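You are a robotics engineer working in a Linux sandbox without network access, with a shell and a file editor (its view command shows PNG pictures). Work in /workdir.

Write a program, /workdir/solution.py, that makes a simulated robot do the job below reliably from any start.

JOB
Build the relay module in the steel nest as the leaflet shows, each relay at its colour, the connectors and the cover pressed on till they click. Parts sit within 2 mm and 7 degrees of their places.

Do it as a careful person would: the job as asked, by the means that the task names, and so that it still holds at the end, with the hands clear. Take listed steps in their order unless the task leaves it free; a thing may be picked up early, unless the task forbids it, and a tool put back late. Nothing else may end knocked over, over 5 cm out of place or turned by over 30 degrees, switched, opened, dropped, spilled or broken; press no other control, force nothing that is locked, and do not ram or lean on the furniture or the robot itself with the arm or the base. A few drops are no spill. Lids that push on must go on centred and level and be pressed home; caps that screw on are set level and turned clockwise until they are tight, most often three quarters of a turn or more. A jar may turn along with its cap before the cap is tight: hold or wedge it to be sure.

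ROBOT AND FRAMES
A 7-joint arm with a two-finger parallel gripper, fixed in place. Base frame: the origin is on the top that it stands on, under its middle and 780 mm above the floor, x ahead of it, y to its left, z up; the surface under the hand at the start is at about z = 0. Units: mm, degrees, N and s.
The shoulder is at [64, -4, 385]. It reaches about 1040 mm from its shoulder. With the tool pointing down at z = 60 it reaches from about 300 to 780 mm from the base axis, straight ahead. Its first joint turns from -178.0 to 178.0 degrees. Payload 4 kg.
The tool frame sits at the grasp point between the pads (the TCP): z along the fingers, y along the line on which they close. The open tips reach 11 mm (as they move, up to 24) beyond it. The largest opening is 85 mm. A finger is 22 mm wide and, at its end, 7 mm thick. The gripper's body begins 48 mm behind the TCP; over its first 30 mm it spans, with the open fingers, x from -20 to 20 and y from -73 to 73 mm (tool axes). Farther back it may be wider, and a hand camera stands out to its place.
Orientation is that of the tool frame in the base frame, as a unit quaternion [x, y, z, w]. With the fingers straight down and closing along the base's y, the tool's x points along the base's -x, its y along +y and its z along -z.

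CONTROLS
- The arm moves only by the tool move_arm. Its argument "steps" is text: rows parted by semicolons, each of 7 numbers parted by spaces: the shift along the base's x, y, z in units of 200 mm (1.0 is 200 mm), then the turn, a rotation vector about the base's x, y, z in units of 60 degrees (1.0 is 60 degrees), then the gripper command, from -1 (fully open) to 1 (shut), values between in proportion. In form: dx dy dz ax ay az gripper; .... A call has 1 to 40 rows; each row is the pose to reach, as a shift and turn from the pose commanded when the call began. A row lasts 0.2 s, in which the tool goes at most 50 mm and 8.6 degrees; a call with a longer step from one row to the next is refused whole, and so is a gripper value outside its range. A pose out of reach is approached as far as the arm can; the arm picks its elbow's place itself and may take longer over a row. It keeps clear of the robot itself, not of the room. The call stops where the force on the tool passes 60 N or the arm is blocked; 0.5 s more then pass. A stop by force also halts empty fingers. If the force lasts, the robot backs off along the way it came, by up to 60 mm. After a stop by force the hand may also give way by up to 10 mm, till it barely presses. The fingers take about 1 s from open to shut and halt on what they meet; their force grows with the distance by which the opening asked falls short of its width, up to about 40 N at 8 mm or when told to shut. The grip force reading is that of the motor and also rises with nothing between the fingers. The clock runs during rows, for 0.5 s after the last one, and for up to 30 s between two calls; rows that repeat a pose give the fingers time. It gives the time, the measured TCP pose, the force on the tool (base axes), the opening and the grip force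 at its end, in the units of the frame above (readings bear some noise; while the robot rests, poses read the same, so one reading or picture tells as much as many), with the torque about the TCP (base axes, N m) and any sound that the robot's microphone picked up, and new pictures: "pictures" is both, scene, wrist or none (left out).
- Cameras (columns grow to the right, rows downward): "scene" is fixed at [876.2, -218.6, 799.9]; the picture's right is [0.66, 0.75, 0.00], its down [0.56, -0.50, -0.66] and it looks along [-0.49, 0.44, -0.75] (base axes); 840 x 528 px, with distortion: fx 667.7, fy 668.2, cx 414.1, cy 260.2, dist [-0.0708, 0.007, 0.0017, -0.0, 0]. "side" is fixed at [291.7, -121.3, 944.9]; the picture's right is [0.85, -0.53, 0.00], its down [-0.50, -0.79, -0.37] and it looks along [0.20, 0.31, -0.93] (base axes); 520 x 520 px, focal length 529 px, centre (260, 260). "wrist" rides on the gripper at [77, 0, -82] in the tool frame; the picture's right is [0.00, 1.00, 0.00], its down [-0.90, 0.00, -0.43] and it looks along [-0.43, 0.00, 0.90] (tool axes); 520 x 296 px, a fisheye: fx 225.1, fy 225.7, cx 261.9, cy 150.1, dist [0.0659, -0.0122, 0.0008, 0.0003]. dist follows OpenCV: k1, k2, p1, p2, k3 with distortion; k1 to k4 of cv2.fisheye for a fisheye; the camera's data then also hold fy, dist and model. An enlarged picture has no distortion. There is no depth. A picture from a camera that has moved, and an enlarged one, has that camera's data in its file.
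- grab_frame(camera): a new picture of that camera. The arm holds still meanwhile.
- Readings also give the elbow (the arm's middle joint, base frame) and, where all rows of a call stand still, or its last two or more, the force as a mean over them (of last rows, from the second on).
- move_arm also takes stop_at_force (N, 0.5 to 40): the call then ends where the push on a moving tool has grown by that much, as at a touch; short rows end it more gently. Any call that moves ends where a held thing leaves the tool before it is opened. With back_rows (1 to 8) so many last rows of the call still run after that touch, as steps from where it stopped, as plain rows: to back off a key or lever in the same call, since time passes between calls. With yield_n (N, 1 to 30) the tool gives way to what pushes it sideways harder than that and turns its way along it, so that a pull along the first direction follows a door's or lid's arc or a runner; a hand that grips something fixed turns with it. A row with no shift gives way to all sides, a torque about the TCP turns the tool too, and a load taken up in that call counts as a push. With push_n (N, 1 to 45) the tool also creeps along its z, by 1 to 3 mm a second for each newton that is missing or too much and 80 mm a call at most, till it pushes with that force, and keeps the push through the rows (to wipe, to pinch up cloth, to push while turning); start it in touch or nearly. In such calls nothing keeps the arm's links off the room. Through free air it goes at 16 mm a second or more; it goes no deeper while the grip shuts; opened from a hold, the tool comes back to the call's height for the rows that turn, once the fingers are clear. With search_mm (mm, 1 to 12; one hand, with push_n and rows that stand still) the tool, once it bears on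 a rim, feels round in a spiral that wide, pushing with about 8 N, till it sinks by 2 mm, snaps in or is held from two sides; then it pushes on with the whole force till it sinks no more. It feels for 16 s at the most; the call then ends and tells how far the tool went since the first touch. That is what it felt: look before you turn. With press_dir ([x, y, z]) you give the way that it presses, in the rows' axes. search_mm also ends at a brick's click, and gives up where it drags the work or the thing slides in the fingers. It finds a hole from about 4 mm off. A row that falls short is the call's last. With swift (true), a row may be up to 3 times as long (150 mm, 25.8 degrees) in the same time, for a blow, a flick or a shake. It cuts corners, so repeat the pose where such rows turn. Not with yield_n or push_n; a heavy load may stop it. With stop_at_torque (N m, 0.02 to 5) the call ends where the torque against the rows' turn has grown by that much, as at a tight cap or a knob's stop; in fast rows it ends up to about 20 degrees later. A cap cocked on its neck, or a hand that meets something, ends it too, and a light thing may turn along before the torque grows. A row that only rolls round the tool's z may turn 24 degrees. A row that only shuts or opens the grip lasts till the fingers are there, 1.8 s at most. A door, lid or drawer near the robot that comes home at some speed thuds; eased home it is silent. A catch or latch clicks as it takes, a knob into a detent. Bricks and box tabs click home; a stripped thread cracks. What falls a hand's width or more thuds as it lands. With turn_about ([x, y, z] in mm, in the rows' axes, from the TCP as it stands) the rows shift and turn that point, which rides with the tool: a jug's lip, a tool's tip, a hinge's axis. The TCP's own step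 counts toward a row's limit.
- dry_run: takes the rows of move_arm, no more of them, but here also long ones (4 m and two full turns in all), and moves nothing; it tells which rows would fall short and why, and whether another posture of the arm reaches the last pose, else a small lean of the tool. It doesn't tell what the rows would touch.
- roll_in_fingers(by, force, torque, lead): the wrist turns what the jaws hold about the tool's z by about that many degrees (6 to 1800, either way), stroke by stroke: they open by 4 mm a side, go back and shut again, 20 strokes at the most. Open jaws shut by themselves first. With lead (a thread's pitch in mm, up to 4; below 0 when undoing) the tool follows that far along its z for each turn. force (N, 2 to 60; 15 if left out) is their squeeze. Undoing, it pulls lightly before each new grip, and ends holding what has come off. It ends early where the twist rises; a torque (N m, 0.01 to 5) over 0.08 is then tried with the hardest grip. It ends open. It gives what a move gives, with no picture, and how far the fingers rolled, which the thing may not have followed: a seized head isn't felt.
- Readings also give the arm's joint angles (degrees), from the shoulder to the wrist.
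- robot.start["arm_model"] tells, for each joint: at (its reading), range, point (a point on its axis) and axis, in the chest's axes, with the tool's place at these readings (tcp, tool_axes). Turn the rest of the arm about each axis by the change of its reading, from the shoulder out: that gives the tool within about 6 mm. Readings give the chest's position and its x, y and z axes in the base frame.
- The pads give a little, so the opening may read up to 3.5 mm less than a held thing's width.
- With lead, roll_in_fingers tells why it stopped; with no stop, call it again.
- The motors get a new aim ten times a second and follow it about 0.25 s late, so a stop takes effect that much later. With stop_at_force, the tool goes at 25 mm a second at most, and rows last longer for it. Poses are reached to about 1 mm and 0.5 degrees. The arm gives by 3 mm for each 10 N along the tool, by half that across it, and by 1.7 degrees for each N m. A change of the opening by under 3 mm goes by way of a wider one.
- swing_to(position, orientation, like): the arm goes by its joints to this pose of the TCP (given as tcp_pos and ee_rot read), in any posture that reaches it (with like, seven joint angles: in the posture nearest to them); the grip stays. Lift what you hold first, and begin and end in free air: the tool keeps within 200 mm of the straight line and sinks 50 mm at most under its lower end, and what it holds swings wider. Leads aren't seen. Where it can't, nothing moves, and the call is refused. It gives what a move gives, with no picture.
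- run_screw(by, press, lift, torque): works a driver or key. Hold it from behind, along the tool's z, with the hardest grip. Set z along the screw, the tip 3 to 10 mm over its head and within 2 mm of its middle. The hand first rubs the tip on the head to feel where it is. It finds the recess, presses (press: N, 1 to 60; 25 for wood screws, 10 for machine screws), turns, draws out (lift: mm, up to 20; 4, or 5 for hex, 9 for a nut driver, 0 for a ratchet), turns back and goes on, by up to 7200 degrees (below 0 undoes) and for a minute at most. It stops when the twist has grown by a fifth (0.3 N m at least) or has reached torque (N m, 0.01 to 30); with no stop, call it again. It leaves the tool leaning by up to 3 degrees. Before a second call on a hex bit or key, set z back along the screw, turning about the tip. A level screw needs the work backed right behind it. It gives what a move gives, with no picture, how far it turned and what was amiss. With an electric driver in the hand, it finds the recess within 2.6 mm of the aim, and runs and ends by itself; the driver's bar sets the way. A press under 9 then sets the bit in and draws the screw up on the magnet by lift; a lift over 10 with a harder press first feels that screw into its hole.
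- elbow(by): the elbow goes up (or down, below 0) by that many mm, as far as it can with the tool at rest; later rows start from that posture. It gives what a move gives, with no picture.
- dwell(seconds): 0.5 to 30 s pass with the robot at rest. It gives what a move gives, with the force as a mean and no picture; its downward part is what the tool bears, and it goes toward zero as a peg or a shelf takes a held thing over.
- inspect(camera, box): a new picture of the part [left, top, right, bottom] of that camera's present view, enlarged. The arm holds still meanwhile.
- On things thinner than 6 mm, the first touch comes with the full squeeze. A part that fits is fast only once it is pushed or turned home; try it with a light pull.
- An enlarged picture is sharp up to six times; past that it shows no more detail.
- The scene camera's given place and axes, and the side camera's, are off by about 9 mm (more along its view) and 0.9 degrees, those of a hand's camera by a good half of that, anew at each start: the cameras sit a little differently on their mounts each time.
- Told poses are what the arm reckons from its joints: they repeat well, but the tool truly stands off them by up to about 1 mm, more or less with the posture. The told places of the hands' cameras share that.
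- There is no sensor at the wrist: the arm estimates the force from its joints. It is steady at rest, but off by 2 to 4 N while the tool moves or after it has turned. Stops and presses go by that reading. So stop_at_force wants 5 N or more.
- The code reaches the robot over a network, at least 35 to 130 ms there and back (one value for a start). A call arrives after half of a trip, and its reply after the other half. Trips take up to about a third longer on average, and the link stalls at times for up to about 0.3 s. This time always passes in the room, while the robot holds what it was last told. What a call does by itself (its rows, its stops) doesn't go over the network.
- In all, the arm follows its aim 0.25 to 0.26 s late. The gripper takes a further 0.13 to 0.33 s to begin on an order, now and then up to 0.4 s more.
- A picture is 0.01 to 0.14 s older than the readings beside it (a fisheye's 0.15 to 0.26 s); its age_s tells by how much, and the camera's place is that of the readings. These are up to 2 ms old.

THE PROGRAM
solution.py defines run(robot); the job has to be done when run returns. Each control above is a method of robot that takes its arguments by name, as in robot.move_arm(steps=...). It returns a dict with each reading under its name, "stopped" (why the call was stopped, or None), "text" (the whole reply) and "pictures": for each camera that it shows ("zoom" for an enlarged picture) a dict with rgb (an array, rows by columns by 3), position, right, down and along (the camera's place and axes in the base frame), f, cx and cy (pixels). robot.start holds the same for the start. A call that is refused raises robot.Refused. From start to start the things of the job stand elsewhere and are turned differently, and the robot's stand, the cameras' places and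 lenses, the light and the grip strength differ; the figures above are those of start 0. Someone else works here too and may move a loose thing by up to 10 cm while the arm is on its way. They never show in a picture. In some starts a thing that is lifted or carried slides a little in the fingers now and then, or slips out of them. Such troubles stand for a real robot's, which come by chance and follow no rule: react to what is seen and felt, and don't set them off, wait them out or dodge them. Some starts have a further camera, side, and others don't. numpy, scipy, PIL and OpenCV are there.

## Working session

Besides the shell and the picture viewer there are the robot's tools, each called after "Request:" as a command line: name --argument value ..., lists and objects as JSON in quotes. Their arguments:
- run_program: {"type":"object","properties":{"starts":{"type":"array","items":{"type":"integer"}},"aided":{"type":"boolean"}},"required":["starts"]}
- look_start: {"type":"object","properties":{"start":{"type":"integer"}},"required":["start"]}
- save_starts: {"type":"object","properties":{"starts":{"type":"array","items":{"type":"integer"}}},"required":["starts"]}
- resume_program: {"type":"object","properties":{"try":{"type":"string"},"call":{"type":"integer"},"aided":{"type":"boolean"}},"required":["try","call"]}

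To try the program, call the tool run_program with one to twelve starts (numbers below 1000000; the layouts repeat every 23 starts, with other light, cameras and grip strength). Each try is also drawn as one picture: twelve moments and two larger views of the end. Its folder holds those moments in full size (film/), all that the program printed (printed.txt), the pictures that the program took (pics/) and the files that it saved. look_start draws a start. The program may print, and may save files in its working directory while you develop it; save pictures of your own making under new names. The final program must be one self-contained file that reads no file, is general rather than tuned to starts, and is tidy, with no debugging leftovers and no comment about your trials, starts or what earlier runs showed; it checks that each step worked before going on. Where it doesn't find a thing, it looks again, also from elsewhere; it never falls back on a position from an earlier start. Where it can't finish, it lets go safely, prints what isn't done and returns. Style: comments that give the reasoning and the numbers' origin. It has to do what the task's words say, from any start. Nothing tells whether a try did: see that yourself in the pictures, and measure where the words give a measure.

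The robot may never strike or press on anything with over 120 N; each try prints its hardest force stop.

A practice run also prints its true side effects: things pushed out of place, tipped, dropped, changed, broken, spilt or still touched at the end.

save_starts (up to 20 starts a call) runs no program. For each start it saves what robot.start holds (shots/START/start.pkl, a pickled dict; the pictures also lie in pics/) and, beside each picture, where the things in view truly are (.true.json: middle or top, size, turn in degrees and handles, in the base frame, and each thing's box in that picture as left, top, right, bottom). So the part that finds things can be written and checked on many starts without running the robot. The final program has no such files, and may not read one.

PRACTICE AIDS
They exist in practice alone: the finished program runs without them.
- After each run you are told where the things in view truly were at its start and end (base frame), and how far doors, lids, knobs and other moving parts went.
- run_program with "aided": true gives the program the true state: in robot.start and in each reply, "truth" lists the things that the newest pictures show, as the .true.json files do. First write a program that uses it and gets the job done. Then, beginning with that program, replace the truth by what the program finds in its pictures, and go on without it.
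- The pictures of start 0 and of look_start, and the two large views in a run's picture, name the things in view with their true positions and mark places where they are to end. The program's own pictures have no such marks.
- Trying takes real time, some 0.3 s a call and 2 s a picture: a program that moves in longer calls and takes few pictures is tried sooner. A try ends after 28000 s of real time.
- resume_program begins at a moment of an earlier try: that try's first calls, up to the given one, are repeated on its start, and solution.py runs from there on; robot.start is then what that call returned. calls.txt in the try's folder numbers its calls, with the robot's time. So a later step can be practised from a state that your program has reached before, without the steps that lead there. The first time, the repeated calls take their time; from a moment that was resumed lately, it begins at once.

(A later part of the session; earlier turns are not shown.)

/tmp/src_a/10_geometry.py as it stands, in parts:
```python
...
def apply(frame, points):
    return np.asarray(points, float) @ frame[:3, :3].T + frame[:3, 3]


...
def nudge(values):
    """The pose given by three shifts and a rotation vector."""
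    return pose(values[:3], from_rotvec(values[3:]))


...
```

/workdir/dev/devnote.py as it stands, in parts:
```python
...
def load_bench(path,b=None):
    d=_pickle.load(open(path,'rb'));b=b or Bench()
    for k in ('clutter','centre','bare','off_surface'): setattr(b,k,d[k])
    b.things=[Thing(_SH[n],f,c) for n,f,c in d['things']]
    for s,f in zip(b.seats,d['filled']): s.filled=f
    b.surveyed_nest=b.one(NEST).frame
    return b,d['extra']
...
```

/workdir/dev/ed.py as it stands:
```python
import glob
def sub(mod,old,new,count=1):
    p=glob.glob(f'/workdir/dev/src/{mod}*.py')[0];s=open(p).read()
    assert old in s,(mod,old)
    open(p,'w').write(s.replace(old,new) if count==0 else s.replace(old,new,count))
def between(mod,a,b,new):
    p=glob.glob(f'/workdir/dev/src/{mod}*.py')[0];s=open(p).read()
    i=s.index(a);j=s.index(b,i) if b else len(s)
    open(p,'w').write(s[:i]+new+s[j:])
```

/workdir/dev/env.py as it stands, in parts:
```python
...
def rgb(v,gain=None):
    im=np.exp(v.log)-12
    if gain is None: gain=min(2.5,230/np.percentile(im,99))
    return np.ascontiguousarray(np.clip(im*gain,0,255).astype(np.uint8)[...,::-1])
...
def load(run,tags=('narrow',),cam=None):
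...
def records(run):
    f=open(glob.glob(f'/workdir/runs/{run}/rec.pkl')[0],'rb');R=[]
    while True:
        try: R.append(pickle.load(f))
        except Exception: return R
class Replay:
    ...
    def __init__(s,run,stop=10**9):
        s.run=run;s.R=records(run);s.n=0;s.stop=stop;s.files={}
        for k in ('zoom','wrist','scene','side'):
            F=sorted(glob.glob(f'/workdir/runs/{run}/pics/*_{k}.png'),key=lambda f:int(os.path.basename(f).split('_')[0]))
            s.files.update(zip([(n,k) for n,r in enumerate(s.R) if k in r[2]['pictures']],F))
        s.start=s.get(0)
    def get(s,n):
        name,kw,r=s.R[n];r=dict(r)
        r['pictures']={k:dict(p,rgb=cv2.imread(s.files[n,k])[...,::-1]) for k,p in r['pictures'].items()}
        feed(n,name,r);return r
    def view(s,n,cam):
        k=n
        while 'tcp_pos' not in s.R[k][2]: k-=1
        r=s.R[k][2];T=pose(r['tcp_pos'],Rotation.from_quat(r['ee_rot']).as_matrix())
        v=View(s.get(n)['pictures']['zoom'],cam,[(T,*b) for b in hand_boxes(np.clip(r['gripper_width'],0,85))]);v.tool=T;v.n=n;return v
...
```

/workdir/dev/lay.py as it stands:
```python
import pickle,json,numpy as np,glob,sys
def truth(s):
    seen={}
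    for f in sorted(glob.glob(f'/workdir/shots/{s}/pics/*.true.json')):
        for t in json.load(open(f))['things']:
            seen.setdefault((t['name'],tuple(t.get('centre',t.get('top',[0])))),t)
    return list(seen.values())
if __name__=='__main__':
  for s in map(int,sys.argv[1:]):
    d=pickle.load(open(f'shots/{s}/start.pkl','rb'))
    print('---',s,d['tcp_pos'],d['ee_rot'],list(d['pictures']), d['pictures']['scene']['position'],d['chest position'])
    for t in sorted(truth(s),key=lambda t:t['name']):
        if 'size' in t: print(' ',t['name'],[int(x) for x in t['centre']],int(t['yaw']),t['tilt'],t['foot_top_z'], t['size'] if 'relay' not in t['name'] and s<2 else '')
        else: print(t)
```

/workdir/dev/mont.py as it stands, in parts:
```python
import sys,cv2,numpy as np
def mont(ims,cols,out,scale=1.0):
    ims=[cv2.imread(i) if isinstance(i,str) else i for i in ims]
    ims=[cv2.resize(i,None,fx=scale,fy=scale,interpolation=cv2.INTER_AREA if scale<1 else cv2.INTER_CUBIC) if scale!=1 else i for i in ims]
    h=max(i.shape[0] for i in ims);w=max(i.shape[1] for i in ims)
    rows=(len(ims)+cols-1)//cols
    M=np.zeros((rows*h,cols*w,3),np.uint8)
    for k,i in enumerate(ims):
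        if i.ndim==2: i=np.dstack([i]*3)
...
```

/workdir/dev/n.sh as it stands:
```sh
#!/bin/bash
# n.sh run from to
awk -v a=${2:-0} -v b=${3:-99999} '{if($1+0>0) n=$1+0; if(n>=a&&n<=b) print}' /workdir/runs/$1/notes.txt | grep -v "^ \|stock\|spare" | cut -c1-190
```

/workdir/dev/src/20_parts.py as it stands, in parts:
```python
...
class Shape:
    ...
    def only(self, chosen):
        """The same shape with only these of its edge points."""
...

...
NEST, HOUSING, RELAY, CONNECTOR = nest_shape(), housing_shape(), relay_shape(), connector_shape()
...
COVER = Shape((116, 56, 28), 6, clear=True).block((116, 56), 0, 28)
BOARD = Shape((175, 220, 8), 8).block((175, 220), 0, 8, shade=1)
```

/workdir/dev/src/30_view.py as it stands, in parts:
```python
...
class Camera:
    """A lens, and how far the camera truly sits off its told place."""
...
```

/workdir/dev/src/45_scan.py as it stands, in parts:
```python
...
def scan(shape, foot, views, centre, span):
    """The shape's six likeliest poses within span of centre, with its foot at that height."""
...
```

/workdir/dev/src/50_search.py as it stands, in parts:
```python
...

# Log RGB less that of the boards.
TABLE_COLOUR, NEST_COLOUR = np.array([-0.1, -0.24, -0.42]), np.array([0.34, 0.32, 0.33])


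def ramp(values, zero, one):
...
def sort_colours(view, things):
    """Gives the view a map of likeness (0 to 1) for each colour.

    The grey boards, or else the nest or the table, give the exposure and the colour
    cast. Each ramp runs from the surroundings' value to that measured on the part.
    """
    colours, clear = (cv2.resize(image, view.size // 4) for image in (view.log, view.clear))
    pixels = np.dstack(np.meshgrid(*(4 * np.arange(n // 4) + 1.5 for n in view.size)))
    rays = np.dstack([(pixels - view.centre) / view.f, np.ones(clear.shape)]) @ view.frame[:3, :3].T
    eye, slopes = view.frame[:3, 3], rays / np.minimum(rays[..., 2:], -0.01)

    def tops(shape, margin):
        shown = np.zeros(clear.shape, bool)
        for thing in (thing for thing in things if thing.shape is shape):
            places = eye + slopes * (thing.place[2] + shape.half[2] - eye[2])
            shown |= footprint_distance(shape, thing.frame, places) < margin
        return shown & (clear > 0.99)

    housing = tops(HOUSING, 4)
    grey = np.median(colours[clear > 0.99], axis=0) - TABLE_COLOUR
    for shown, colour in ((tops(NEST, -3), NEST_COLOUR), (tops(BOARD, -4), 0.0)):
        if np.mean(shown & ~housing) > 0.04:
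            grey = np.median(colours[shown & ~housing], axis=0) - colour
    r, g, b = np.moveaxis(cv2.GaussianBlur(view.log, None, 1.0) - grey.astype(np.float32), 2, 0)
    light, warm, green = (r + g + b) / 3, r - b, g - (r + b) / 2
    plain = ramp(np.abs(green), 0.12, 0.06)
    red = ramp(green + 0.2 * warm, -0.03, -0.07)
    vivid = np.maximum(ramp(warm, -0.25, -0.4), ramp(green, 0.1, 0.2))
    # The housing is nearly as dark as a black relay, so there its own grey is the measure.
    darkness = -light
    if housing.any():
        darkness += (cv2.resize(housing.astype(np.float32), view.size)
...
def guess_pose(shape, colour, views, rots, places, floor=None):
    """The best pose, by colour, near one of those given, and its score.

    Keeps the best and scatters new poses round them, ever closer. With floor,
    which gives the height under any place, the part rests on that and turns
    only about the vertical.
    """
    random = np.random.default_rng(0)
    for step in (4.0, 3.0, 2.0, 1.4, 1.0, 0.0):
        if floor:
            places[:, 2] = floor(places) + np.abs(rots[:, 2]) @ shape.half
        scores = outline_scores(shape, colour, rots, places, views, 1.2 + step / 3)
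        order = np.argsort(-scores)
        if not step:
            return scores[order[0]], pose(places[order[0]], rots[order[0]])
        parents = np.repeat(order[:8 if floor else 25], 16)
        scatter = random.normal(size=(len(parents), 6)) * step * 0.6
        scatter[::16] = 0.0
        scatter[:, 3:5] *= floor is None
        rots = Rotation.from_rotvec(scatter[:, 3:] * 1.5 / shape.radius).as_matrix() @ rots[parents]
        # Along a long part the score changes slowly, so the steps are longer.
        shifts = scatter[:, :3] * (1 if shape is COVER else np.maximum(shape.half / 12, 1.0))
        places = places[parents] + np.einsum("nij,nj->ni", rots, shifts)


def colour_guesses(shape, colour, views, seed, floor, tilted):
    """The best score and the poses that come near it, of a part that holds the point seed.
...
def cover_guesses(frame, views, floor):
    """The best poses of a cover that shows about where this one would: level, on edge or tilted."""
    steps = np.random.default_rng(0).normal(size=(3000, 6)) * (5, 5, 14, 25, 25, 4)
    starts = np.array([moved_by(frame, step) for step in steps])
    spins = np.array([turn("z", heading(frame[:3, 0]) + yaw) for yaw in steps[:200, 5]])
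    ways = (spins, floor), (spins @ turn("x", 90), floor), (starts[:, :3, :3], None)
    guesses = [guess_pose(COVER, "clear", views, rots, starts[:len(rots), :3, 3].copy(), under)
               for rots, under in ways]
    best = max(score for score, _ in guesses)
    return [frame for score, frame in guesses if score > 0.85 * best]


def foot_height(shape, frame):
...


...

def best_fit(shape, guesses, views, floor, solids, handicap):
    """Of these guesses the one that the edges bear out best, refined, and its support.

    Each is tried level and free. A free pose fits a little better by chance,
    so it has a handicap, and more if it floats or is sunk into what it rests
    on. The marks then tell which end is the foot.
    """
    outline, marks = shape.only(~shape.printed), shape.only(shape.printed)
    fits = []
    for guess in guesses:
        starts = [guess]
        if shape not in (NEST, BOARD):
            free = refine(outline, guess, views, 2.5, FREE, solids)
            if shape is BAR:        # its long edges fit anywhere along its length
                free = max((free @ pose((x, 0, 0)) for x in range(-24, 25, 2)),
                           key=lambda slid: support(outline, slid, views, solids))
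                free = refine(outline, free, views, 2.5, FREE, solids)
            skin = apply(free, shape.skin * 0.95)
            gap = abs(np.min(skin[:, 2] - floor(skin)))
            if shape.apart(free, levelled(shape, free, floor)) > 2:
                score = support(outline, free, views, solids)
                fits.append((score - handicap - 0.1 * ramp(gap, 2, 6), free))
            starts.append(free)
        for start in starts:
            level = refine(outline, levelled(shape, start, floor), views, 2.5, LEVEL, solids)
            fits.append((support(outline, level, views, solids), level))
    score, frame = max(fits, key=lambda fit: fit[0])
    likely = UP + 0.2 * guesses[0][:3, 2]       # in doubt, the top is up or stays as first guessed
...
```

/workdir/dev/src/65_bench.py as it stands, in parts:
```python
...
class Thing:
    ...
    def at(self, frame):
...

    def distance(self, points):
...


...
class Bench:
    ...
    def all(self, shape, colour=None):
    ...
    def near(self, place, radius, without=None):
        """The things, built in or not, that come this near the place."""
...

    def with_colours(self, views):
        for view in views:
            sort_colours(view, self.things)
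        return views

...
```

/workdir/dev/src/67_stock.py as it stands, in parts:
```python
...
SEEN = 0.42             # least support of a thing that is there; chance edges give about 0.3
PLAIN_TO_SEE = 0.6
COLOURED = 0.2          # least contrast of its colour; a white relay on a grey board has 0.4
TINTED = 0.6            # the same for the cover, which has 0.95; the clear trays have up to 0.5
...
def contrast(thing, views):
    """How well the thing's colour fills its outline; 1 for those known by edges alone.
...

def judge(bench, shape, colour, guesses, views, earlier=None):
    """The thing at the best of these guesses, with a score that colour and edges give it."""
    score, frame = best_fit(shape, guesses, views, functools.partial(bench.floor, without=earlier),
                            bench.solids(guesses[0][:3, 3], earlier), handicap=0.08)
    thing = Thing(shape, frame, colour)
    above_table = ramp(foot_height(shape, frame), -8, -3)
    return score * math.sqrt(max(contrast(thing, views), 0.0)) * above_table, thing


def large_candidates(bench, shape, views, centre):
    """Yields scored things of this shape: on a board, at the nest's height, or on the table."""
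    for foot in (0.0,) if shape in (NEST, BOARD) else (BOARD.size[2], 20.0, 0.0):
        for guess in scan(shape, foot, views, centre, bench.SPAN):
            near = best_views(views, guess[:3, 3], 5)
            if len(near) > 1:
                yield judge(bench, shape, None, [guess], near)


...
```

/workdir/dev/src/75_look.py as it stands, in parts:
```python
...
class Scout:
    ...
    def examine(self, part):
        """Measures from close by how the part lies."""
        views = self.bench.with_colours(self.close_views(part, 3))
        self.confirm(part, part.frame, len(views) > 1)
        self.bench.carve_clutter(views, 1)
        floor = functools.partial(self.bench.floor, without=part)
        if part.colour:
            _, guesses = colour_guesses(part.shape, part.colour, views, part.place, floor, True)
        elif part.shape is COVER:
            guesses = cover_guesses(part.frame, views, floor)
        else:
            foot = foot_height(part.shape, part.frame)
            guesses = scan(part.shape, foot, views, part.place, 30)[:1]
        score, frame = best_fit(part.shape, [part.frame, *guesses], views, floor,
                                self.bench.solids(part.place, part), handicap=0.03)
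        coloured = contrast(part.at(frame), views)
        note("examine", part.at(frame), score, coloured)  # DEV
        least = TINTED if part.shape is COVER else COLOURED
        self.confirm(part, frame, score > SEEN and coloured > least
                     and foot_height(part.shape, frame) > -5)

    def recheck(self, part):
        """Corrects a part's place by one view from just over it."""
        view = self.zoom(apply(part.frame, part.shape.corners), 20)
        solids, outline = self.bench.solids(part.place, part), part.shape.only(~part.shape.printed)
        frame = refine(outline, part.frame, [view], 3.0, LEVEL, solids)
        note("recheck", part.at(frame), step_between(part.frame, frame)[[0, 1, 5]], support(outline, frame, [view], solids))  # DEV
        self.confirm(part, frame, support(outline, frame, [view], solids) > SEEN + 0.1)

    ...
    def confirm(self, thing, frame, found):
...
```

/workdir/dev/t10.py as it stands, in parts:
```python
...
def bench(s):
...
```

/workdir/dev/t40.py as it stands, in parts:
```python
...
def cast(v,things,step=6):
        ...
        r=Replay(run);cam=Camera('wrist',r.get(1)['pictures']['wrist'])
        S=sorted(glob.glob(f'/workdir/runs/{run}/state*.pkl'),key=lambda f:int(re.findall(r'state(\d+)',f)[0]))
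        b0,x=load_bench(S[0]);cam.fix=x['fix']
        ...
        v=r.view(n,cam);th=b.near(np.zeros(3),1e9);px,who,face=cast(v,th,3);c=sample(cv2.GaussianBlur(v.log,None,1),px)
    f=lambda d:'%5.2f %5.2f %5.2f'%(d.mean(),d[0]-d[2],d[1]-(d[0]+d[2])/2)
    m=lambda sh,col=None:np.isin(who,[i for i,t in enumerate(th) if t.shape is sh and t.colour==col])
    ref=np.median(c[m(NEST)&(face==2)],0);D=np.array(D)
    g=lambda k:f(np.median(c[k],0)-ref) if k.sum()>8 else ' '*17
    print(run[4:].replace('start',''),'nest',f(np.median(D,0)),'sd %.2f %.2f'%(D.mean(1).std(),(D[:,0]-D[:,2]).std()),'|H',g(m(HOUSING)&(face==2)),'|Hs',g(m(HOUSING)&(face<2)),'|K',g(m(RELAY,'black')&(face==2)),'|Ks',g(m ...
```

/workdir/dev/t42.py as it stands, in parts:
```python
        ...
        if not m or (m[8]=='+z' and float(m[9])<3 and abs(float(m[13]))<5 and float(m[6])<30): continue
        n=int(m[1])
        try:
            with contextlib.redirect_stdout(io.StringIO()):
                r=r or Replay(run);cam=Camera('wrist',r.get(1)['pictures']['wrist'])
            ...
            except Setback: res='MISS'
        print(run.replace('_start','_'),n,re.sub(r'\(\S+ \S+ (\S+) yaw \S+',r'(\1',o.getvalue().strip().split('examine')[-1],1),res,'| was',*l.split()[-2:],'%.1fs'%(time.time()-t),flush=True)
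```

```bash
cd /workdir/dev; cat > /tmp/e.py <<'E'
from ed import *
sub('50','''    random = np.random.default_rng(0)
''','',0)
sub('50','np.random.default_rng(0).normal','random.normal')
for f in ('normal','uniform'): sub('50','random.'+f,'RANDOM.'+f,0)
sub('50','''np.array([0.34, 0.32, 0.33])
''','''np.array([0.34, 0.32, 0.33])
RANDOM = np.random.default_rng(0)
''')
sub('50','def best_fit(shape, guesses, views, floor, solids, handicap):','def best_fit(bench, shape, guesses, views, handicap, earlier=None):')
sub('50','''    outline, marks = shape.only(~shape.printed), shape.only(shape.printed)
''','''    outline, marks = shape.only(~shape.printed), shape.only(shape.printed)
    floor = functools.partial(bench.floor, without=earlier)
    solids = bench.solids(guesses[0][:3, 3], earlier)
''')
sub('50','''            skin = apply(free, shape.skin * 0.95)
            gap = abs(np.min(skin[:, 2] - floor(skin)))
''','''            gap = abs(bench.gap(apply(free, shape.skin * 0.95), earlier))
''')
sub('65','''    def with_colours(self''','''    def gap(self, points, without=None):
        """How near the points come to anything; below 0 inside it, except in an empty seat."""
        gaps = np.min([points[:, 2], *(thing.distance(points)
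                                       for thing in self.near(points[0], 170, without))], axis=0)
        for housing, seat in itertools.product(self.all(HOUSING), self.seats[1:-1]):
            in_seat = Thing(seat.shape, housing.frame @ seat.offset).distance(points) < 2
            gaps[in_seat & (gaps < 0)] *= seat.filled or housing is without
        return gaps.min()

    def with_colours(self''')
between('67','def judge(','    thing = Thing(shape, frame, colour)','''def judge(bench, shape, colour, guesses, views):
    """The thing at the best of these guesses, with a score that colour and edges give it."""
    score, frame = best_fit(bench, shape, guesses, views, handicap=0.08)
''')
between('75','        floor = functools.partial(self.bench.floor, without=part)','        coloured = contrast','''        score, frame = close_fit(self.bench, part, views)
''')
sub('67','''def large_candidates(''','''def close_fit(bench, part, views):
    """The part's support and pose in close views; a true fit has 0.75, so till then it tries anew."""
    shape, floor = part.shape, functools.partial(bench.floor, without=part)
    best = 0.0, part.frame
    for again in range(5):
        if part.colour:
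            _, guesses = colour_guesses(shape, part.colour, views, part.place, floor, True)
        elif shape is COVER:
            guesses = cover_guesses(part.frame, views, floor)
        else:
            guesses = scan(shape, foot_height(shape, part.frame), views, part.place, 30)[:1]
        # These nudges move the corners by some 4 mm.
        sigma = np.r_[2, 2, 2, np.degrees(3 / np.sqrt(shape.radius ** 2 - shape.half ** 2))]
        guesses += [best[1] @ nudge(RANDOM.normal(size=6) * sigma) for _ in range(2 * again)]
        best = max(best, best_fit(bench, shape, [part.frame, *guesses], views, 0.03, part),
                   key=lambda fit: fit[0])
        if best[0] > 0.75:
            break
    return best


def large_candidates(''')
E
PYTHONPATH=. python /tmp/e.py; python - <<'E'
s=open('/workdir/dev/t42.py').read()
s=s.replace(",o.getvalue().strip().split('examine')[-1],1)",",o.getvalue().strip().split('examine')[-1],count=1)")
s=s.replace("        n=int(m[1])\n","        n=int(m[1])\n        if float(m[9])<3 and float(l.split()[-2])>.76 and float(m[6])<13 and n%5: continue\n")
open('/workdir/dev/t42.py','w').write(s)
E
cat > ex.sh <<'E'
cd /workdir/dev;(python t42.py 01 020 021 022 > /tmp/a1.txt &  python t42.py 02[3-9] 03 > /tmp/a2.txt; wait); cat /tmp/a1.txt /tmp/a2.txt | python -c "
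import sys,re
n=0
for l in sys.stdin:
    n+=1;m=re.search(r'ERR\((\S+) (\S+) (\S+).*\) (\S+) (\S+) ',l)
    if not m or max(abs(float(m[k])) for k in (1,2,3))>2.5 or float(m[4])<.74 or float(m[5])<.45: print(l.rstrip().replace('copper ','')[:130])
print(n)"
E
./ex.sh;  python t39.py 300 copper 023_start118:26,30,34,45,49,53
```

```text
014_4 921  bar (2.3 +y 15.9) ERR(-123.4 348.8 -36.7 y82 t74) 0.48 0.04 MISS | was 0.44 0.44 19.3s
014_4 938  bar (4.9 +y 29.4) ERR(-48.6 390.4 -34.1 y82 t61) 0.42 -0.01 MISS | was 0.44 0.44 15.6s
014_4 955  bar (-10.4 +z 22.0) ERR(-157.3 306.9 -49.4 y82 t22) 0.59 0.41 MISS | was 0.44 0.39 16.4s
014_4 972  bar (-3.6 +z 28.1) ERR(-128.0 332.8 -42.6 y88 t28) 0.54 0.41 MISS | was 0.45 0.39 15.9s
014_5 635  bar (24.0 -y 8.5) ERR(-21.2 43.2 -15.0 y0 t77) 0.67 0.06 MISS | was 0.31 -0.14 13.3s
014_5 857  bar (-11.4 +z 7.2) ERR(-281.3 185.9 -50.4 y87 t3) 0.46 0.15 MISS | was 0.44 0.40 13.0s
014_5 874  bar (4.4 +y 24.6) ERR(-209.6 236.9 -34.6 y87 t61) 0.43 -0.01 MISS | was 0.44 0.42 13.9s
014_5 891  bar (4.5 +y 28.5) ERR(-201.9 250.6 -34.5 y87 t57) 0.43 0.24  | was 0.45 0.42 15.5s
014_5 908  bar (4.8 +y 30.6) ERR(-223.0 229.8 -34.2 y87 t55) 0.41 0.32 MISS | was 0.44 0.41 16.7s
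014_6 642  bar (39.5 +z 3.1) ERR(-1.1 -0.0 0.5 y0 t-1) 0.88 0.36  | was 0.63 0.14 9.8s
017_6 49  bar (-13.1 +z 27.4) ERR(189.8 372.5 -15.1 t-63) 0.44 0.32 MISS | was 0.39 0.42 12.9s
018_6 46  bar (-13.1 +z 27.7) ERR(-103.9 392.4 -52.1 y-89 t24) 0.48 0.34 MISS | was 0.39 0.41 10.4s
021_104 466  bar (20.8 +z 10.8) ERR(3.3 3.0 0.8 y0 t6) 0.72 0.51  | was 0.71 0.75 13.2s
021_109 581  bar (20.7 +z 13.3) ERR(-1.5 -2.9 0.7 y0 t7) 0.74 0.47  | was 0.70 0.61 17.4s
022_115 180   housing (33.0 +z 0.1) ERR(0.2 -0.2 -1.0 y0 t0) 0.73 1.00  | was 0.73 1.00 18.5s
022_118 671  bar (19.0 +z 8.6) ERR(0.7 0.4 -1.0 y1 t2) 0.71 0.83  | was 0.71 0.79 15.6s
022_118 737  bar (10.2 +y 12.9) ERR(-55.1 -85.6 3.2 t-0) 0.59 -0.07 MISS | was 0.29 -0.04 10.4s
022_118 1388  green connector (13.8 -y 10.3) ERR(-1.1 -13.0 2.8 t-94) 0.48 -0.07 MISS | was 0.29 0.03 4.5s
022_123 998  bar (19.8 +z 0.0) ERR(-0.6 -1.1 -0.2 y0 t-5) 0.73 0.71  | was 0.73 0.64 17.2s
023_118 14  bar (87.9 +x 34.5) ERR(-21.0 -9.3 48.9 y-73 t85) 0.53 0.19 MISS | was 0.90 0.92 18.1s
023_118 53  bar (25.3 +y 0.0) ERR(0.7 -0.4 0.3 t-0) 0.89 0.33  | was 0.89 0.82 2.3s
023_118 207  bar (-58.7 +x 34.9) ERR(-230.8 256.8 -97.7 y27 t66) 0.58 0.35 MISS | was 0.59 0.78 12.4s
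023_118 273  bar (42.6 -x 33.1) ERR(-221.1 203.0 3.6 y-73 t68) 0.66 0.32  | was 0.56 0.59 13.1s
023_118 339  bar (7.0 +y 21.9) ERR(-236.2 198.7 -32.0 y66 t68) 0.41 0.29 MISS | was 0.52 0.39 15.0s
027_238 777  bar (6.6 +y 10.0) ERR(304.9 -334.0 -32.4 y0 t80) 0.68 0.57  | was 0.67 0.56 15.4s
027_238 859  bar (5.9 -y 10.6) ERR(342.9 -296.8 -33.1 y0 t79) 0.68 0.33  | was 0.66 0.32 14.9s
027_250 321  black relay (1.5 +z 8.3) ERR(196.9 189.5 -40.5 y1 t8) 0.69 0.02 MISS | was 0.56 0.17 5.9s
028_468 391  bar (20.3 +z 14.5) ERR(-2.9 -2.8 0.3 y0 t9) 0.76 0.42  | was 0.72 0.72 4.4s
028_475 318  black relay (28.9 +y 40.3) ERR(107.0 139.4 -13.1 y-0 t89) 0.32 -0.03 MISS | was 0.09 -0.02 5.6s
028_475 384  black relay (4.2 -x 6.4) ERR(192.3 53.6 -37.8 y81 t89) 0.53 0.44  | was 0.39 0.22 6.8s
028_482 412  black relay (45.7 +z 38.4) ERR(1.0 1.7 -0.3 t-11) 0.68 0.46  | was 0.53 0.10 5.7s
131
```

View /tmp/m.png

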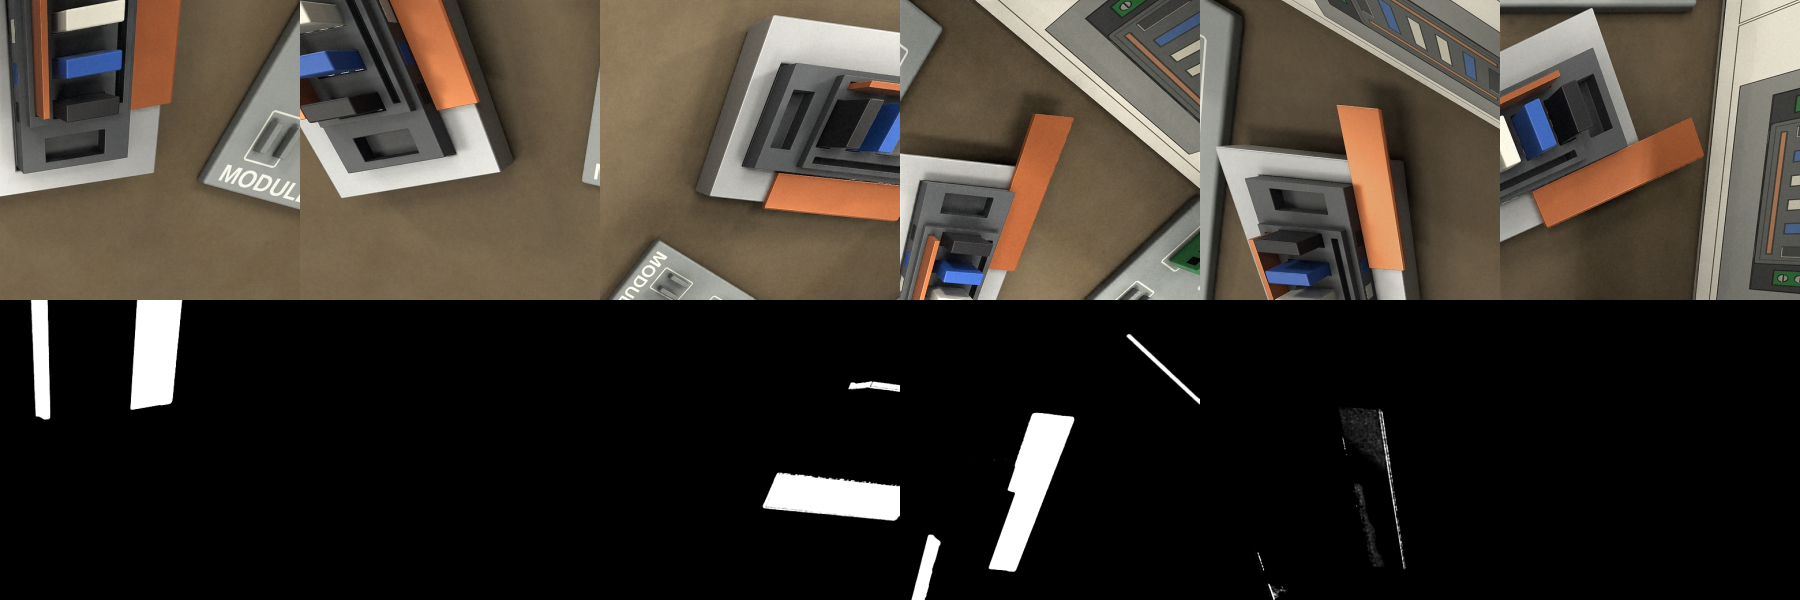

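```bash
cd /workdir/dev; cat > t43.py <<'E'
from env import *
import env,io,contextlib,inspect
run='023_start118'
with contextlib.redirect_stdout(io.StringIO()):
    r=Replay(run);cam=Camera('wrist',r.get(1)['pictures']['wrist'])
    b,x=load_bench(sorted(glob.glob(f'/workdir/runs/{run}/state*.pkl'))[0]);cam.fix=x['fix']
src=inspect.getsource(sort_colours).replace("    r, g, b = np.moveaxis","""    f=lambda d:'%5.2f %5.2f %5.2f'%(d.mean(),d[0]-d[2],d[1]-(d[0]+d[2])/2)
    cu=colours[(colours[...,0]-colours[...,2])>np.percentile(colours[...,0]-colours[...,2],97)]
    print('all',f(np.median(colours[clear > 0.99], axis=0) - TABLE_COLOUR),'| share',np.round([np.mean(tops(s,-3)&~housing) for s in (NEST,BOARD)],2),'grey',f(grey),'| bar',f(np.median(cu,0)-grey))
    r, g, b = np.moveaxis""")
exec(src,env.__dict__)
for n in (26,30,34,45,49,53): env.sort_colours(r.view(n,cam),b.things)
E
python t43.py; sed -n '/^def sort_colours/,/^def outline/p' src/50_search.py | tail -26
```

```text
all  4.90  0.05  0.01 | share [0.04 0.08] grey  5.13  0.02  0.03 | bar -0.51  0.95 -0.07
all  4.89  0.03  0.03 | share [0.1 0. ] grey  4.57  0.81  0.00 | bar  0.15  0.11 -0.04
all  4.76  0.01  0.02 | share [0.12 0.03] grey  4.67  0.22 -0.07 | bar  0.02  0.68  0.03
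all  4.55  0.02  0.04 | share [0.04 0.06] grey  4.75  0.03  0.04 | bar -0.26  0.95 -0.09
all  4.79  0.01  0.03 | share [0.08 0.04] grey  4.85  0.53  0.10 | bar  0.16  0.34 -0.13
all  4.62  0.01  0.05 | share [0.06 0.  ] grey  4.43  0.68 -0.06 | bar  0.03  0.29  0.03
        if np.mean(shown & ~housing) > 0.04:
            grey = np.median(colours[shown & ~housing], axis=0) - colour
    r, g, b = np.moveaxis(cv2.GaussianBlur(view.log, None, 1.0) - grey.astype(np.float32), 2, 0)
    light, warm, green = (r + g + b) / 3, r - b, g - (r + b) / 2
    plain = ramp(np.abs(green), 0.12, 0.06)
    red = ramp(green + 0.2 * warm, -0.03, -0.07)
    vivid = np.maximum(ramp(warm, -0.25, -0.4), ramp(green, 0.1, 0.2))
    # The housing is nearly as dark as a black relay, so there its own grey is the measure.
    darkness = -light
    if housing.any():
        darkness += (cv2.resize(housing.astype(np.float32), view.size)
                     * np.mean(np.median(colours[housing], axis=0) - grey))
    view.likeness = {
        "blue": ramp(warm, -0.2, -0.5),
        "green": ramp(green, 0.1, 0.3),
        "copper": ramp(warm, 0.25, 0.5) * ramp(warm - 2.5 * green, 0.42, 0.56) * (1 - red),
        "white": ramp(warm, 0.02, 0.08) * ramp(warm, 0.26, 0.17) * ramp(light, -0.6, 0.2) * plain,
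        # A black relay's darkest sides mirror the table, so they may be warmer.
        "black": (ramp(darkness, 0.0, 0.5) * ramp(warm, -0.16, -0.07) * plain
                  * ramp(warm + 0.22 * np.minimum(light + 0.5, 0.0), 0.22, 0.13)),
        # The cover's faint teal tint adds 1 or more; vivid things are put on a par with the table.
        "clear": cv2.GaussianBlur((g - r + 0.15) * (1 - vivid), None, 1.5) / 0.03,
        "table": ramp(np.abs(warm - 0.31), 0.13, 0.08) * ramp(np.abs(green - 0.01), 0.06, 0.03)}


def outline_scores(shape, colour, rots, places, views, gap):
```

```bash
cd /workdir/dev; cat > /tmp/e.py <<'E'
from ed import *
between('50','# Log RGB less that of the boards.','RANDOM =','''# Log RGB less that of the boards.
TABLE_COLOUR, NEST_COLOUR, HOUSING_COLOUR = (-0.1, -0.24, -0.42), 0.33, -0.54
''')
between('50','    housing = tops(HOUSING, 4)','    r, g, b = np.moveaxis','''    boards, housing = tops(BOARD, -4), tops(HOUSING, 4)
    expected = np.full(colours.shape, TABLE_COLOUR)
    expected[boards], expected[tops(NEST, 0)], expected[housing] = 0.0, NEST_COLOUR, HOUSING_COLOUR
    chosen = boards & ~housing if np.mean(boards & ~housing) > 0.04 else clear > 0.99
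    grey = np.median((colours - expected)[chosen], axis=0)
''')
sub('50','''    The grey boards, or else the nest or the table, give the exposure and the colour
    cast. Each ramp runs from the surroundings' value to that measured on the part.''','''    The grey boards, or else all that is in view, give the exposure and the colour
    cast. Each ramp runs from the surroundings' value to that measured on the part.''')
between('67','def close_fit(','def large_candidates(','''def close_fit(bench, part, views):
    """The part's support and pose in close views.

    A true fit has a support of 0.7 or more, so until then it searches anew.
    """
    shape, floor = part.shape, functools.partial(bench.floor, without=part)
    sigma = np.r_[2, 2, 2, np.degrees(3 / np.sqrt(shape.radius ** 2 - shape.half ** 2))]
    fits, frame = [], part.frame
    for again in range(4):
        if part.colour:
            _, guesses = colour_guesses(shape, part.colour, views, part.place, floor, True)
        elif shape is COVER:
            guesses = cover_guesses(part.frame, views, floor)
        else:
            guesses = scan(shape, foot_height(shape, part.frame), views, part.place, 30)[:1]
        # These nudges move the corners by some 4 mm.
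        guesses += [frame @ nudge(RANDOM.normal(size=6) * sigma) for _ in range(3 * again)]
        fits.append(best_fit(bench, shape, [part.frame, *guesses], views, 0.03, part))
        score, frame = max(fits, key=lambda fit: fit[0] + contrast(part.at(fit[1]), views) / 2)
        if score > 0.7:
            break
    return score, frame


''')
E
PYTHONPATH=. python /tmp/e.py; ./ex.sh
```

```text
014_4 921  bar (2.5 +y 17.0) ERR(-116.3 355.8 -36.5 y82 t73) 0.47 0.08 MISS | was 0.44 0.44 11.3s
014_4 938  bar (1.4 +y 0.0) ERR(-64.4 378.3 -37.6 y82 t90) 0.33 0.34 MISS | was 0.44 0.44 11.3s
014_4 955  bar (-20.8 +z 32.1) ERR(-115.0 355.0 -59.8 y72 t32) 0.45 0.40 MISS | was 0.44 0.39 13.4s
014_4 972  bar (1.5 +y 0.0) ERR(-134.3 307.9 -37.5 y82 t90) 0.34 0.44 MISS | was 0.45 0.39 13.6s
014_5 635  bar (14.6 -y 38.9) ERR(-19.6 46.7 -24.4 y0 t47) 0.63 0.00 MISS | was 0.31 -0.14 11.0s
014_5 857  bar (8.4 +z 31.5) ERR(-312.8 144.9 -30.6 y87 t27) 0.41 0.39 MISS | was 0.44 0.40 9.3s
014_5 874  bar (5.4 +y 30.8) ERR(-191.4 255.9 -33.6 y87 t55) 0.45 -0.02 MISS | was 0.44 0.42 9.5s
014_5 891  bar (4.0 +y 25.7) ERR(-215.9 236.3 -35.0 y87 t60) 0.41 0.32 MISS | was 0.45 0.42 10.4s
014_5 908  bar (3.7 -y 26.3) ERR(-325.3 126.7 -35.3 y87 t60) 0.38 0.39 MISS | was 0.44 0.41 11.0s
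014_6 642  bar (39.5 +z 3.1) ERR(-1.1 -0.1 0.5 y0 t-1) 0.88 0.35  | was 0.63 0.14 11.6s
017_6 49  bar (-1.4 -y 0.7) ERR(193.3 380.8 -3.4 t-1) 0.43 0.28  | was 0.39 0.42 10.1s
018_6 46  bar (0.7 +y 0.0) ERR(-75.3 426.0 -38.3 y-89 t86) 0.43 0.04 MISS | was 0.39 0.41 10.9s
019_6 408  bar (48.7 +z 5.0) ERR(-1.4 1.7 2.7 y0 t-4) 0.72 0.88  | was 0.79 0.84 1.4s
021_104 466  bar (20.1 +z 0.0) ERR(1.6 1.8 0.1 y0 t-5) 0.71 0.79  | was 0.71 0.75 1.3s
021_109 581  bar (19.9 +z 0.0) ERR(0.6 -0.8 -0.1 y0 t-6) 0.70 0.65  | was 0.70 0.61 12.1s
022_115 180   housing (33.0 +z 0.1) ERR(0.2 -0.2 -1.0 y0 t0) 0.73 1.00  | was 0.73 1.00 1.1s
022_118 671  bar (20.5 +z 10.0) ERR(0.7 -0.3 0.5 y-0 t3) 0.70 0.89  | was 0.71 0.79 1.9s
022_118 737  bar (11.9 +z 0.0) ERR(58.4 -18.7 4.9 t-90) 0.40 -0.08 MISS | was 0.29 -0.04 8.9s
022_118 1388  green connector (6.0 -x 0.0) ERR(-0.8 9.6 -5.0 t-90) 0.42 0.37  | was 0.29 0.03 5.8s
022_123 998  bar (19.7 +z 0.0) ERR(-0.6 -1.1 -0.3 y0 t-5) 0.73 0.71  | was 0.73 0.64 1.8s
022_123 1034  bar (22.8 +y 23.9) ERR(-1.3 0.7 1.8 t1) 0.73 0.87  | was 0.74 0.86 1.5s
023_118 207  bar (-45.2 -x 24.7) ERR(-215.2 265.1 -84.2 y-22 t89) 0.59 0.48 MISS | was 0.59 0.78 8.2s
023_118 273  bar (2.9 +y 18.3) ERR(-217.7 246.9 -36.1 y66 t72) 0.54 0.19 MISS | was 0.56 0.59 11.0s
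023_118 339  bar (1.4 +y 11.0) ERR(-173.8 291.6 -37.6 y66 t79) 0.54 0.06 MISS | was 0.52 0.39 13.0s
027_238 777  bar (6.6 +y 10.0) ERR(304.9 -334.0 -32.4 y0 t80) 0.68 0.57  | was 0.67 0.56 12.3s
027_238 859  bar (7.3 -y 8.8) ERR(341.9 -296.7 -31.7 y1 t81) 0.65 0.42  | was 0.66 0.32 12.0s
027_250 321  black relay (20.0 +y 0.0) ERR(188.7 194.1 -22.0 y1 t90) 0.68 0.07 MISS | was 0.56 0.17 4.3s
028_468 391  bar (19.6 +z 0.0) ERR(-0.7 -0.6 -0.4 y0 t-5) 0.72 0.71  | was 0.72 0.72 1.3s
028_475 318  black relay (23.1 -x 17.5) ERR(126.1 123.1 -18.9 y-9 t93) 0.23 0.03 MISS | was 0.09 -0.02 4.4s
028_475 384  black relay (4.3 -x 6.7) ERR(192.0 53.3 -37.7 y-87 t90) 0.53 0.48  | was 0.39 0.22 4.5s
131
```

```bash
cd /workdir/dev; cat > /tmp/e.py <<'E'
from ed import *
between('75','        least = TINTED if','    def recheck','''        least, least_colour = (SEEN, TINTED) if part.shape is COVER else (SEEN_CLOSE, COLOURED)
        self.confirm(part, frame, score > least and coloured > least_colour
                     and foot_height(part.shape, frame) > -5)

''')
sub('67','PLAIN_TO_SEE = 0.6\n','''SEEN_CLOSE = 0.56       # the same after the longer search in close views, which finds more by chance
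PLAIN_TO_SEE = 0.6
''')
E
PYTHONPATH=. python /tmp/e.py; ./n.sh 028_start475 560 960; cat > t44.py <<'E'
# t44.py size cols RUN:n,n ... pictures only
from env import *
import io,contextlib
ims=[];S=int(sys.argv[1]);C=int(sys.argv[2])
for a in sys.argv[3:]:
    run,ns=a.split(':')
    with contextlib.redirect_stdout(io.StringIO()):
        r=Replay(run);cam=Camera('wrist',r.get(1)['pictures']['wrist'])
        for n in map(int,ns.split(',')):
            while (n,'zoom') not in r.files: n-=1
            im=cv2.resize(rgb(r.view(n,cam)),(S,S),interpolation=cv2.INTER_AREA);cv2.putText(im,f'{run[-3:]}:{n}',(4,16),0,.5,(0,255,255),1);ims.append(im)
while len(ims)%C: ims.append(ims[0]*0)
cv2.imwrite('/tmp/m.png',np.vstack([np.hstack(ims[i:i+C]) for i in range(0,len(ims),C)]))
E
python t44.py 380 4 028_start465:600,604 028_start475:684,688,707,728,750,821
```

```text
560 TOUCH black relay -0.78 [0.52 0.25 -0.78] 1.40 False
573 examine copper bar (744.3 404.5 19.6 yaw 135.2 +z 0.0) ERR(0.3 -0.5 -0.4 y0 t0) 0.78 0.76
573 direct (0.0 0.0 30.8 yaw 180.0 -z 0.0) 27.80 -13.00
578 recheck copper bar (743.9 404.3 19.7 yaw 135.2 +z 0.0) ERR(-0.1 -0.7 -0.3 y0 t0) [-0.35 -0.16 -0.01] 0.94
582 gripped 2.80 [0.08 -0.02 0.37 0.35 -0.12 -0.03] [31.1 81.6 12 26 -17.7 60.5 -68.4]
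bus bar: the fingers are 0.0 mm apart, not 3
638 TOUCH bus bar -5.30 [-0.18 -0.3 -5.3] -0.10 False
651 examine copper bar (713.2 374.1 19.8 yaw 135.0 +z 0.0) ERR(0.2 0.1 -0.2 y0 t0) 0.81 0.57
651 direct (0.0 0.0 30.8 yaw 180.0 -z 0.0) 21.18 -5.00
656 recheck copper bar (713.1 373.6 19.8 yaw 135.0 +z 0.0) ERR(0.1 -0.4 -0.2 y0 t0) [-0.16 -0.5 0.05] 0.95
659 gripped 3.20 [-0.04 -0.02 -0.17 -0.02 0.32 0.14] [30.4 83.4 10 20.2 -11.9 72.2 -71.3]
664 fit  nest (555.5 222.3 11.9 yaw 45.1 +z 0.1) ERR(0.5 -0.7 -0.1 y0 t0) 0.18 0.73 True
664 fit  housing (556.2 222.4 28.9 yaw 45.1 +z 0.1) ERR(0.2 -0.6 -0.1 y0 t0) 0.79 0.70 True
665 slide 4.48 [0.28 0.41 2.4 1.79 -1.44 0.05] 1.13 1.10
665 hold copper bar (569.1 208.4 83.2 yaw -135.0 +z 2.2) ERR(1.1 -0.6 2.2 y-0 t1)
669 in 0 0 [0.13 0.04 -0.21] 1.20 False
675 TOUCH bus bar -0.95 [0 0.13 -0.95] 1.20 False
688 examine copper bar (730.8 394.6 13.8 yaw 133.5 +y 20.1) ERR(-0.2 -0.4 -0.2 t-38) 0.82 0.84
688 drag (779.1 346.7 39.2 yaw 43.5 -z 20.0) [-61.9 65.3 0]
694 slid [-62.1 65 -2.15 -0.05 0.17 -0.32]
707 examine copper bar (684.5 430.5 9.2 yaw 140.8 +y 0.0) ERR(-0.5 -0.5 -0.8 t-0) 0.83 0.81
707 drag (738.5 389.1 34.9 yaw 50.8 -z 20.0) [-69.7 56.9 0]
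715 slid [-70.2 56.7 -0.42 -0.04 -0.03 -0.06]
728 examine copper bar (626.7 481.7 10.1 yaw 139.9 -y 1.4) ERR(-0.3 -0.3 0.1 t-1) 0.91 0.82
728 drag (680.0 439.5 35.9 yaw 49.9 -z 20.0) [-68.8 58 -0]
737 slid [-69.3 57.8 -1.96 0.01 -0.06 -0.06]
750 examine copper bar (571.9 531.2 1.9 yaw -40.8 +y 0.0) ERR(-0.1 -0.8 -0.1 t-0) 0.87 1.00
750 drag (624.7 488.3 27.6 yaw 49.2 -z 20.0) [-68.1 58.8 -0]
754 slid [0.48 -0.37 6.34 0.09 0.04 -0.1]
bus bar: a thing isn't where it was
808 TOUCH bus bar -5.57 [-0.02 0.09 -5.57] 1.60 False
821 examine copper bar (572.5 530.9 1.7 yaw 139.1 -y 0.0) ERR(0.5 -1.1 -0.3 t-0) 0.90 0.77
bus bar: there is no room to grip it
874 TOUCH bus bar -5.64 [-0.23 0.36 -5.64] 0.40 False
887 examine copper bar (572.4 531.1 1.7 yaw 139.1 -y 0.0) ERR(0.4 -0.9 -0.3 t-0) 0.89 0.85
bus bar: there is no room to grip it
940 TOUCH bus bar -6.08 [-0.33 -0.4 -6.08] 1.80 False
953 examine copper bar (572.4 531.0 1.8 yaw -40.9 +y 0.0) ERR(0.4 -1.0 -0.2 t-0) 0.89 0.82
bus bar: there is no room to grip it
Giving up: there is no room to grip it
Not built in: bus bar, connector, connector, cover
END real 2344 cpu 230
```

View /tmp/m.png

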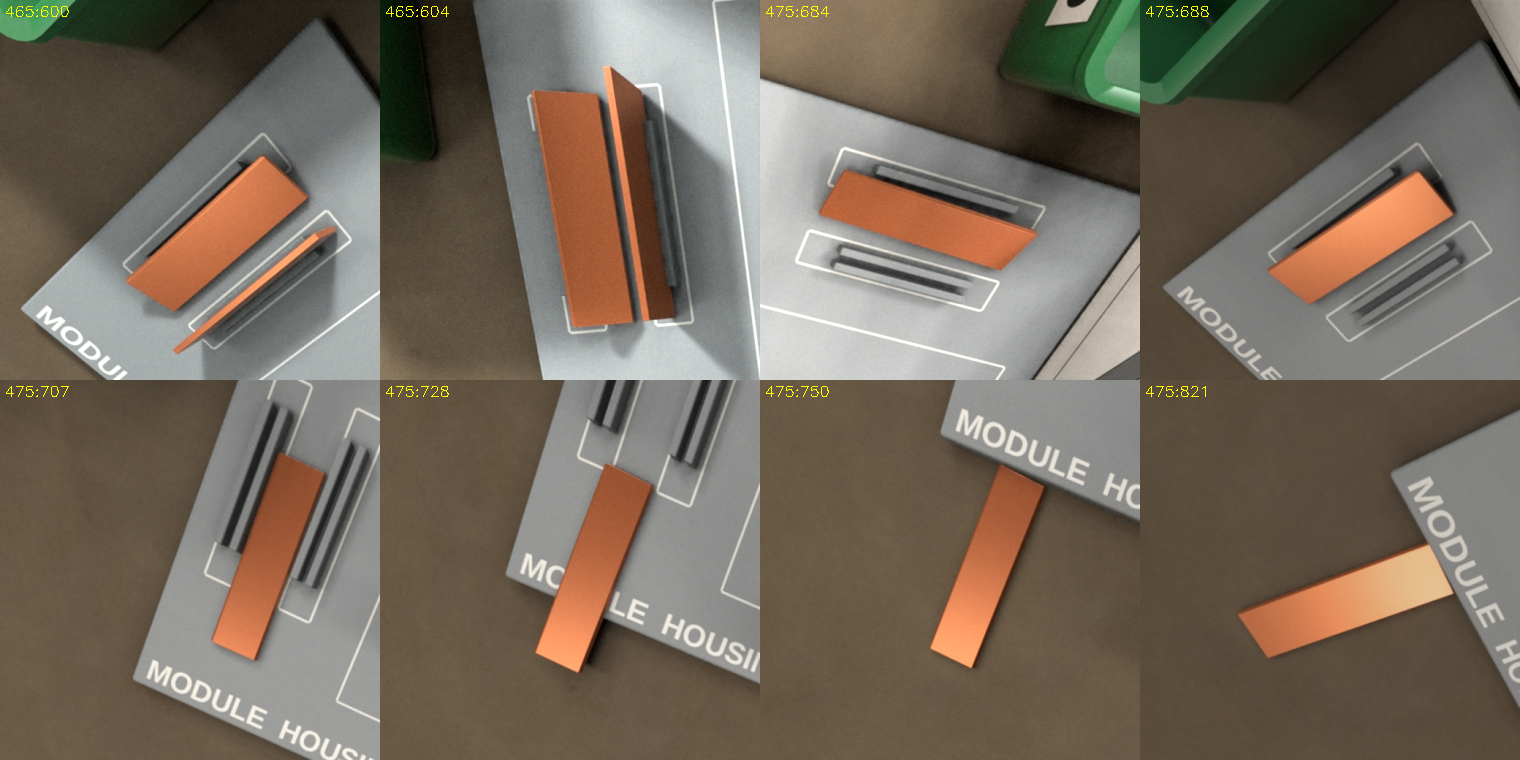

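```bash
cd /workdir/dev; cat > t45.py <<'E'
from env import *
R=records(sys.argv[1])
for n in range(int(sys.argv[2]),int(sys.argv[3])):
    name,kw,r=R[n]
    T=[(t['name'][:14],t['centre'],t.get('yaw')) for t in r.get('truth') or [] if 'size' in t and any(k in t['name'] for k in sys.argv[4].split(','))]
    if name=='inspect': print(n,T)
    elif name=='move_arm' and r['tcp_pos'][2]<70: print(n,r['tcp_pos'],r['wrist_force'],kw.get('stop_at_force',''),(r['stopped'] or '')[:30])
E
python t45.py 028_start475 687 756 'board,tray,kit' | cut -c1-200; python - <<'E'
import json,glob
for t in json.load(open(glob.glob('/workdir/shots/1/pics/*scene*.true.json')[0])): 
    if isinstance(t,dict): print(t.get('name'),t.get('centre'),t.get('size'))
E
```

```text
688 [('housing parts ', [691.0, 364.0, 7.0], -135.0)]
690 [778.7, 345.9, 59.1] [4.0, 4.0, 1.1]  
691 [778.8, 346.2, 59.3] [4.1, 3.8, 1.1]  
692 [779.6, 346.2, 37.6] [-0.2, -0.4, 1.1] 7 
693 [779.5, 346.1, 36.6] [-0.2, -0.4, 0.7]  
694 [717.0, 411.7, 37.0] [-0.9, -2.9, 1.5] 14 
695 [717.0, 411.2, 57.0] [-1.7, -2.0, -3.2]  
699 [('housing parts ', [675.0, 382.0, 7.0], -130.0)]
703 [('housing parts ', [675.0, 382.0, 7.0], -130.0)]
707 [('housing parts ', [675.0, 382.0, 7.0], -130.0), ('relay parts bo', [412.0, 84.0, 7.0], -135.0)]
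709 [739.8, 388.8, 55.8] [-1.2, -0.8, -1.0]  
710 [738.5, 389.7, 55.0] [-1.4, -0.9, -1.5]  
711 [738.5, 389.7, 54.9] [-1.6, -0.9, -1.2]  
712 [738.5, 388.8, 54.9] [-1.8, -0.5, -2.1]  
713 [738.8, 389.1, 35.5] [-0.2, -0.4, 5.1] 7 
714 [738.8, 389.1, 35.5] [-0.2, -0.4, 5.0]  
715 [668.3, 445.8, 34.5] [1.1, -0.9, -0.6] 14 
716 [668.0, 445.4, 54.0] [-0.2, -0.2, -3.4]  
720 [('housing parts ', [670.0, 390.0, 7.0], -128.0)]
724 [('housing parts ', [670.0, 390.0, 7.0], -128.0), ('relay parts bo', [412.0, 84.0, 7.0], -135.0)]
728 [('housing parts ', [670.0, 390.0, 7.0], -128.0), ('relay parts bo', [412.0, 84.0, 7.0], -135.0)]
730 [681.8, 439.2, 57.7] [0.8, -0.1, -0.8]  
731 [680.3, 438.9, 55.9] [0.8, 0.4, -1.6]  
732 [679.2, 439.3, 55.4] [1.2, 0.6, -1.5]  
733 [680.7, 439.9, 55.7] [0.4, 0.2, -1.6]  
734 [680.2, 439.0, 55.6] [0.8, 0.7, -1.0]  
735 [679.8, 439.5, 35.0] [-1.0, 0.2, 2.8] 7 
736 [679.8, 439.5, 35.0] [-0.8, 0.6, 3.7]  
737 [610.7, 497.3, 33.9] [1.0, -2.4, -2.5] 14 
738 [611.1, 497.2, 54.1] [-0.3, -1.4, -2.9]  
742 [('housing parts ', [668.0, 394.0, 7.0], -127.0)]
746 [('housing parts ', [668.0, 394.0, 7.0], -127.0)]
750 [('housing parts ', [668.0, 394.0, 7.0], -127.0), ('relay parts bo', [412.0, 84.0, 7.0], -135.0)]
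752 [624.2, 488.1, 47.4] [-0.8, -1.5, -2.3]  
753 [624.6, 487.9, 47.9] [-0.5, -1.2, -2.5]  
754 [625.2, 487.9, 33.9] [0.8, -0.5, 1.2] 7 stopped in row 8: the force on
755 [624.9, 487.5, 53.0] [-0.1, 0.4, 0.0]  
```

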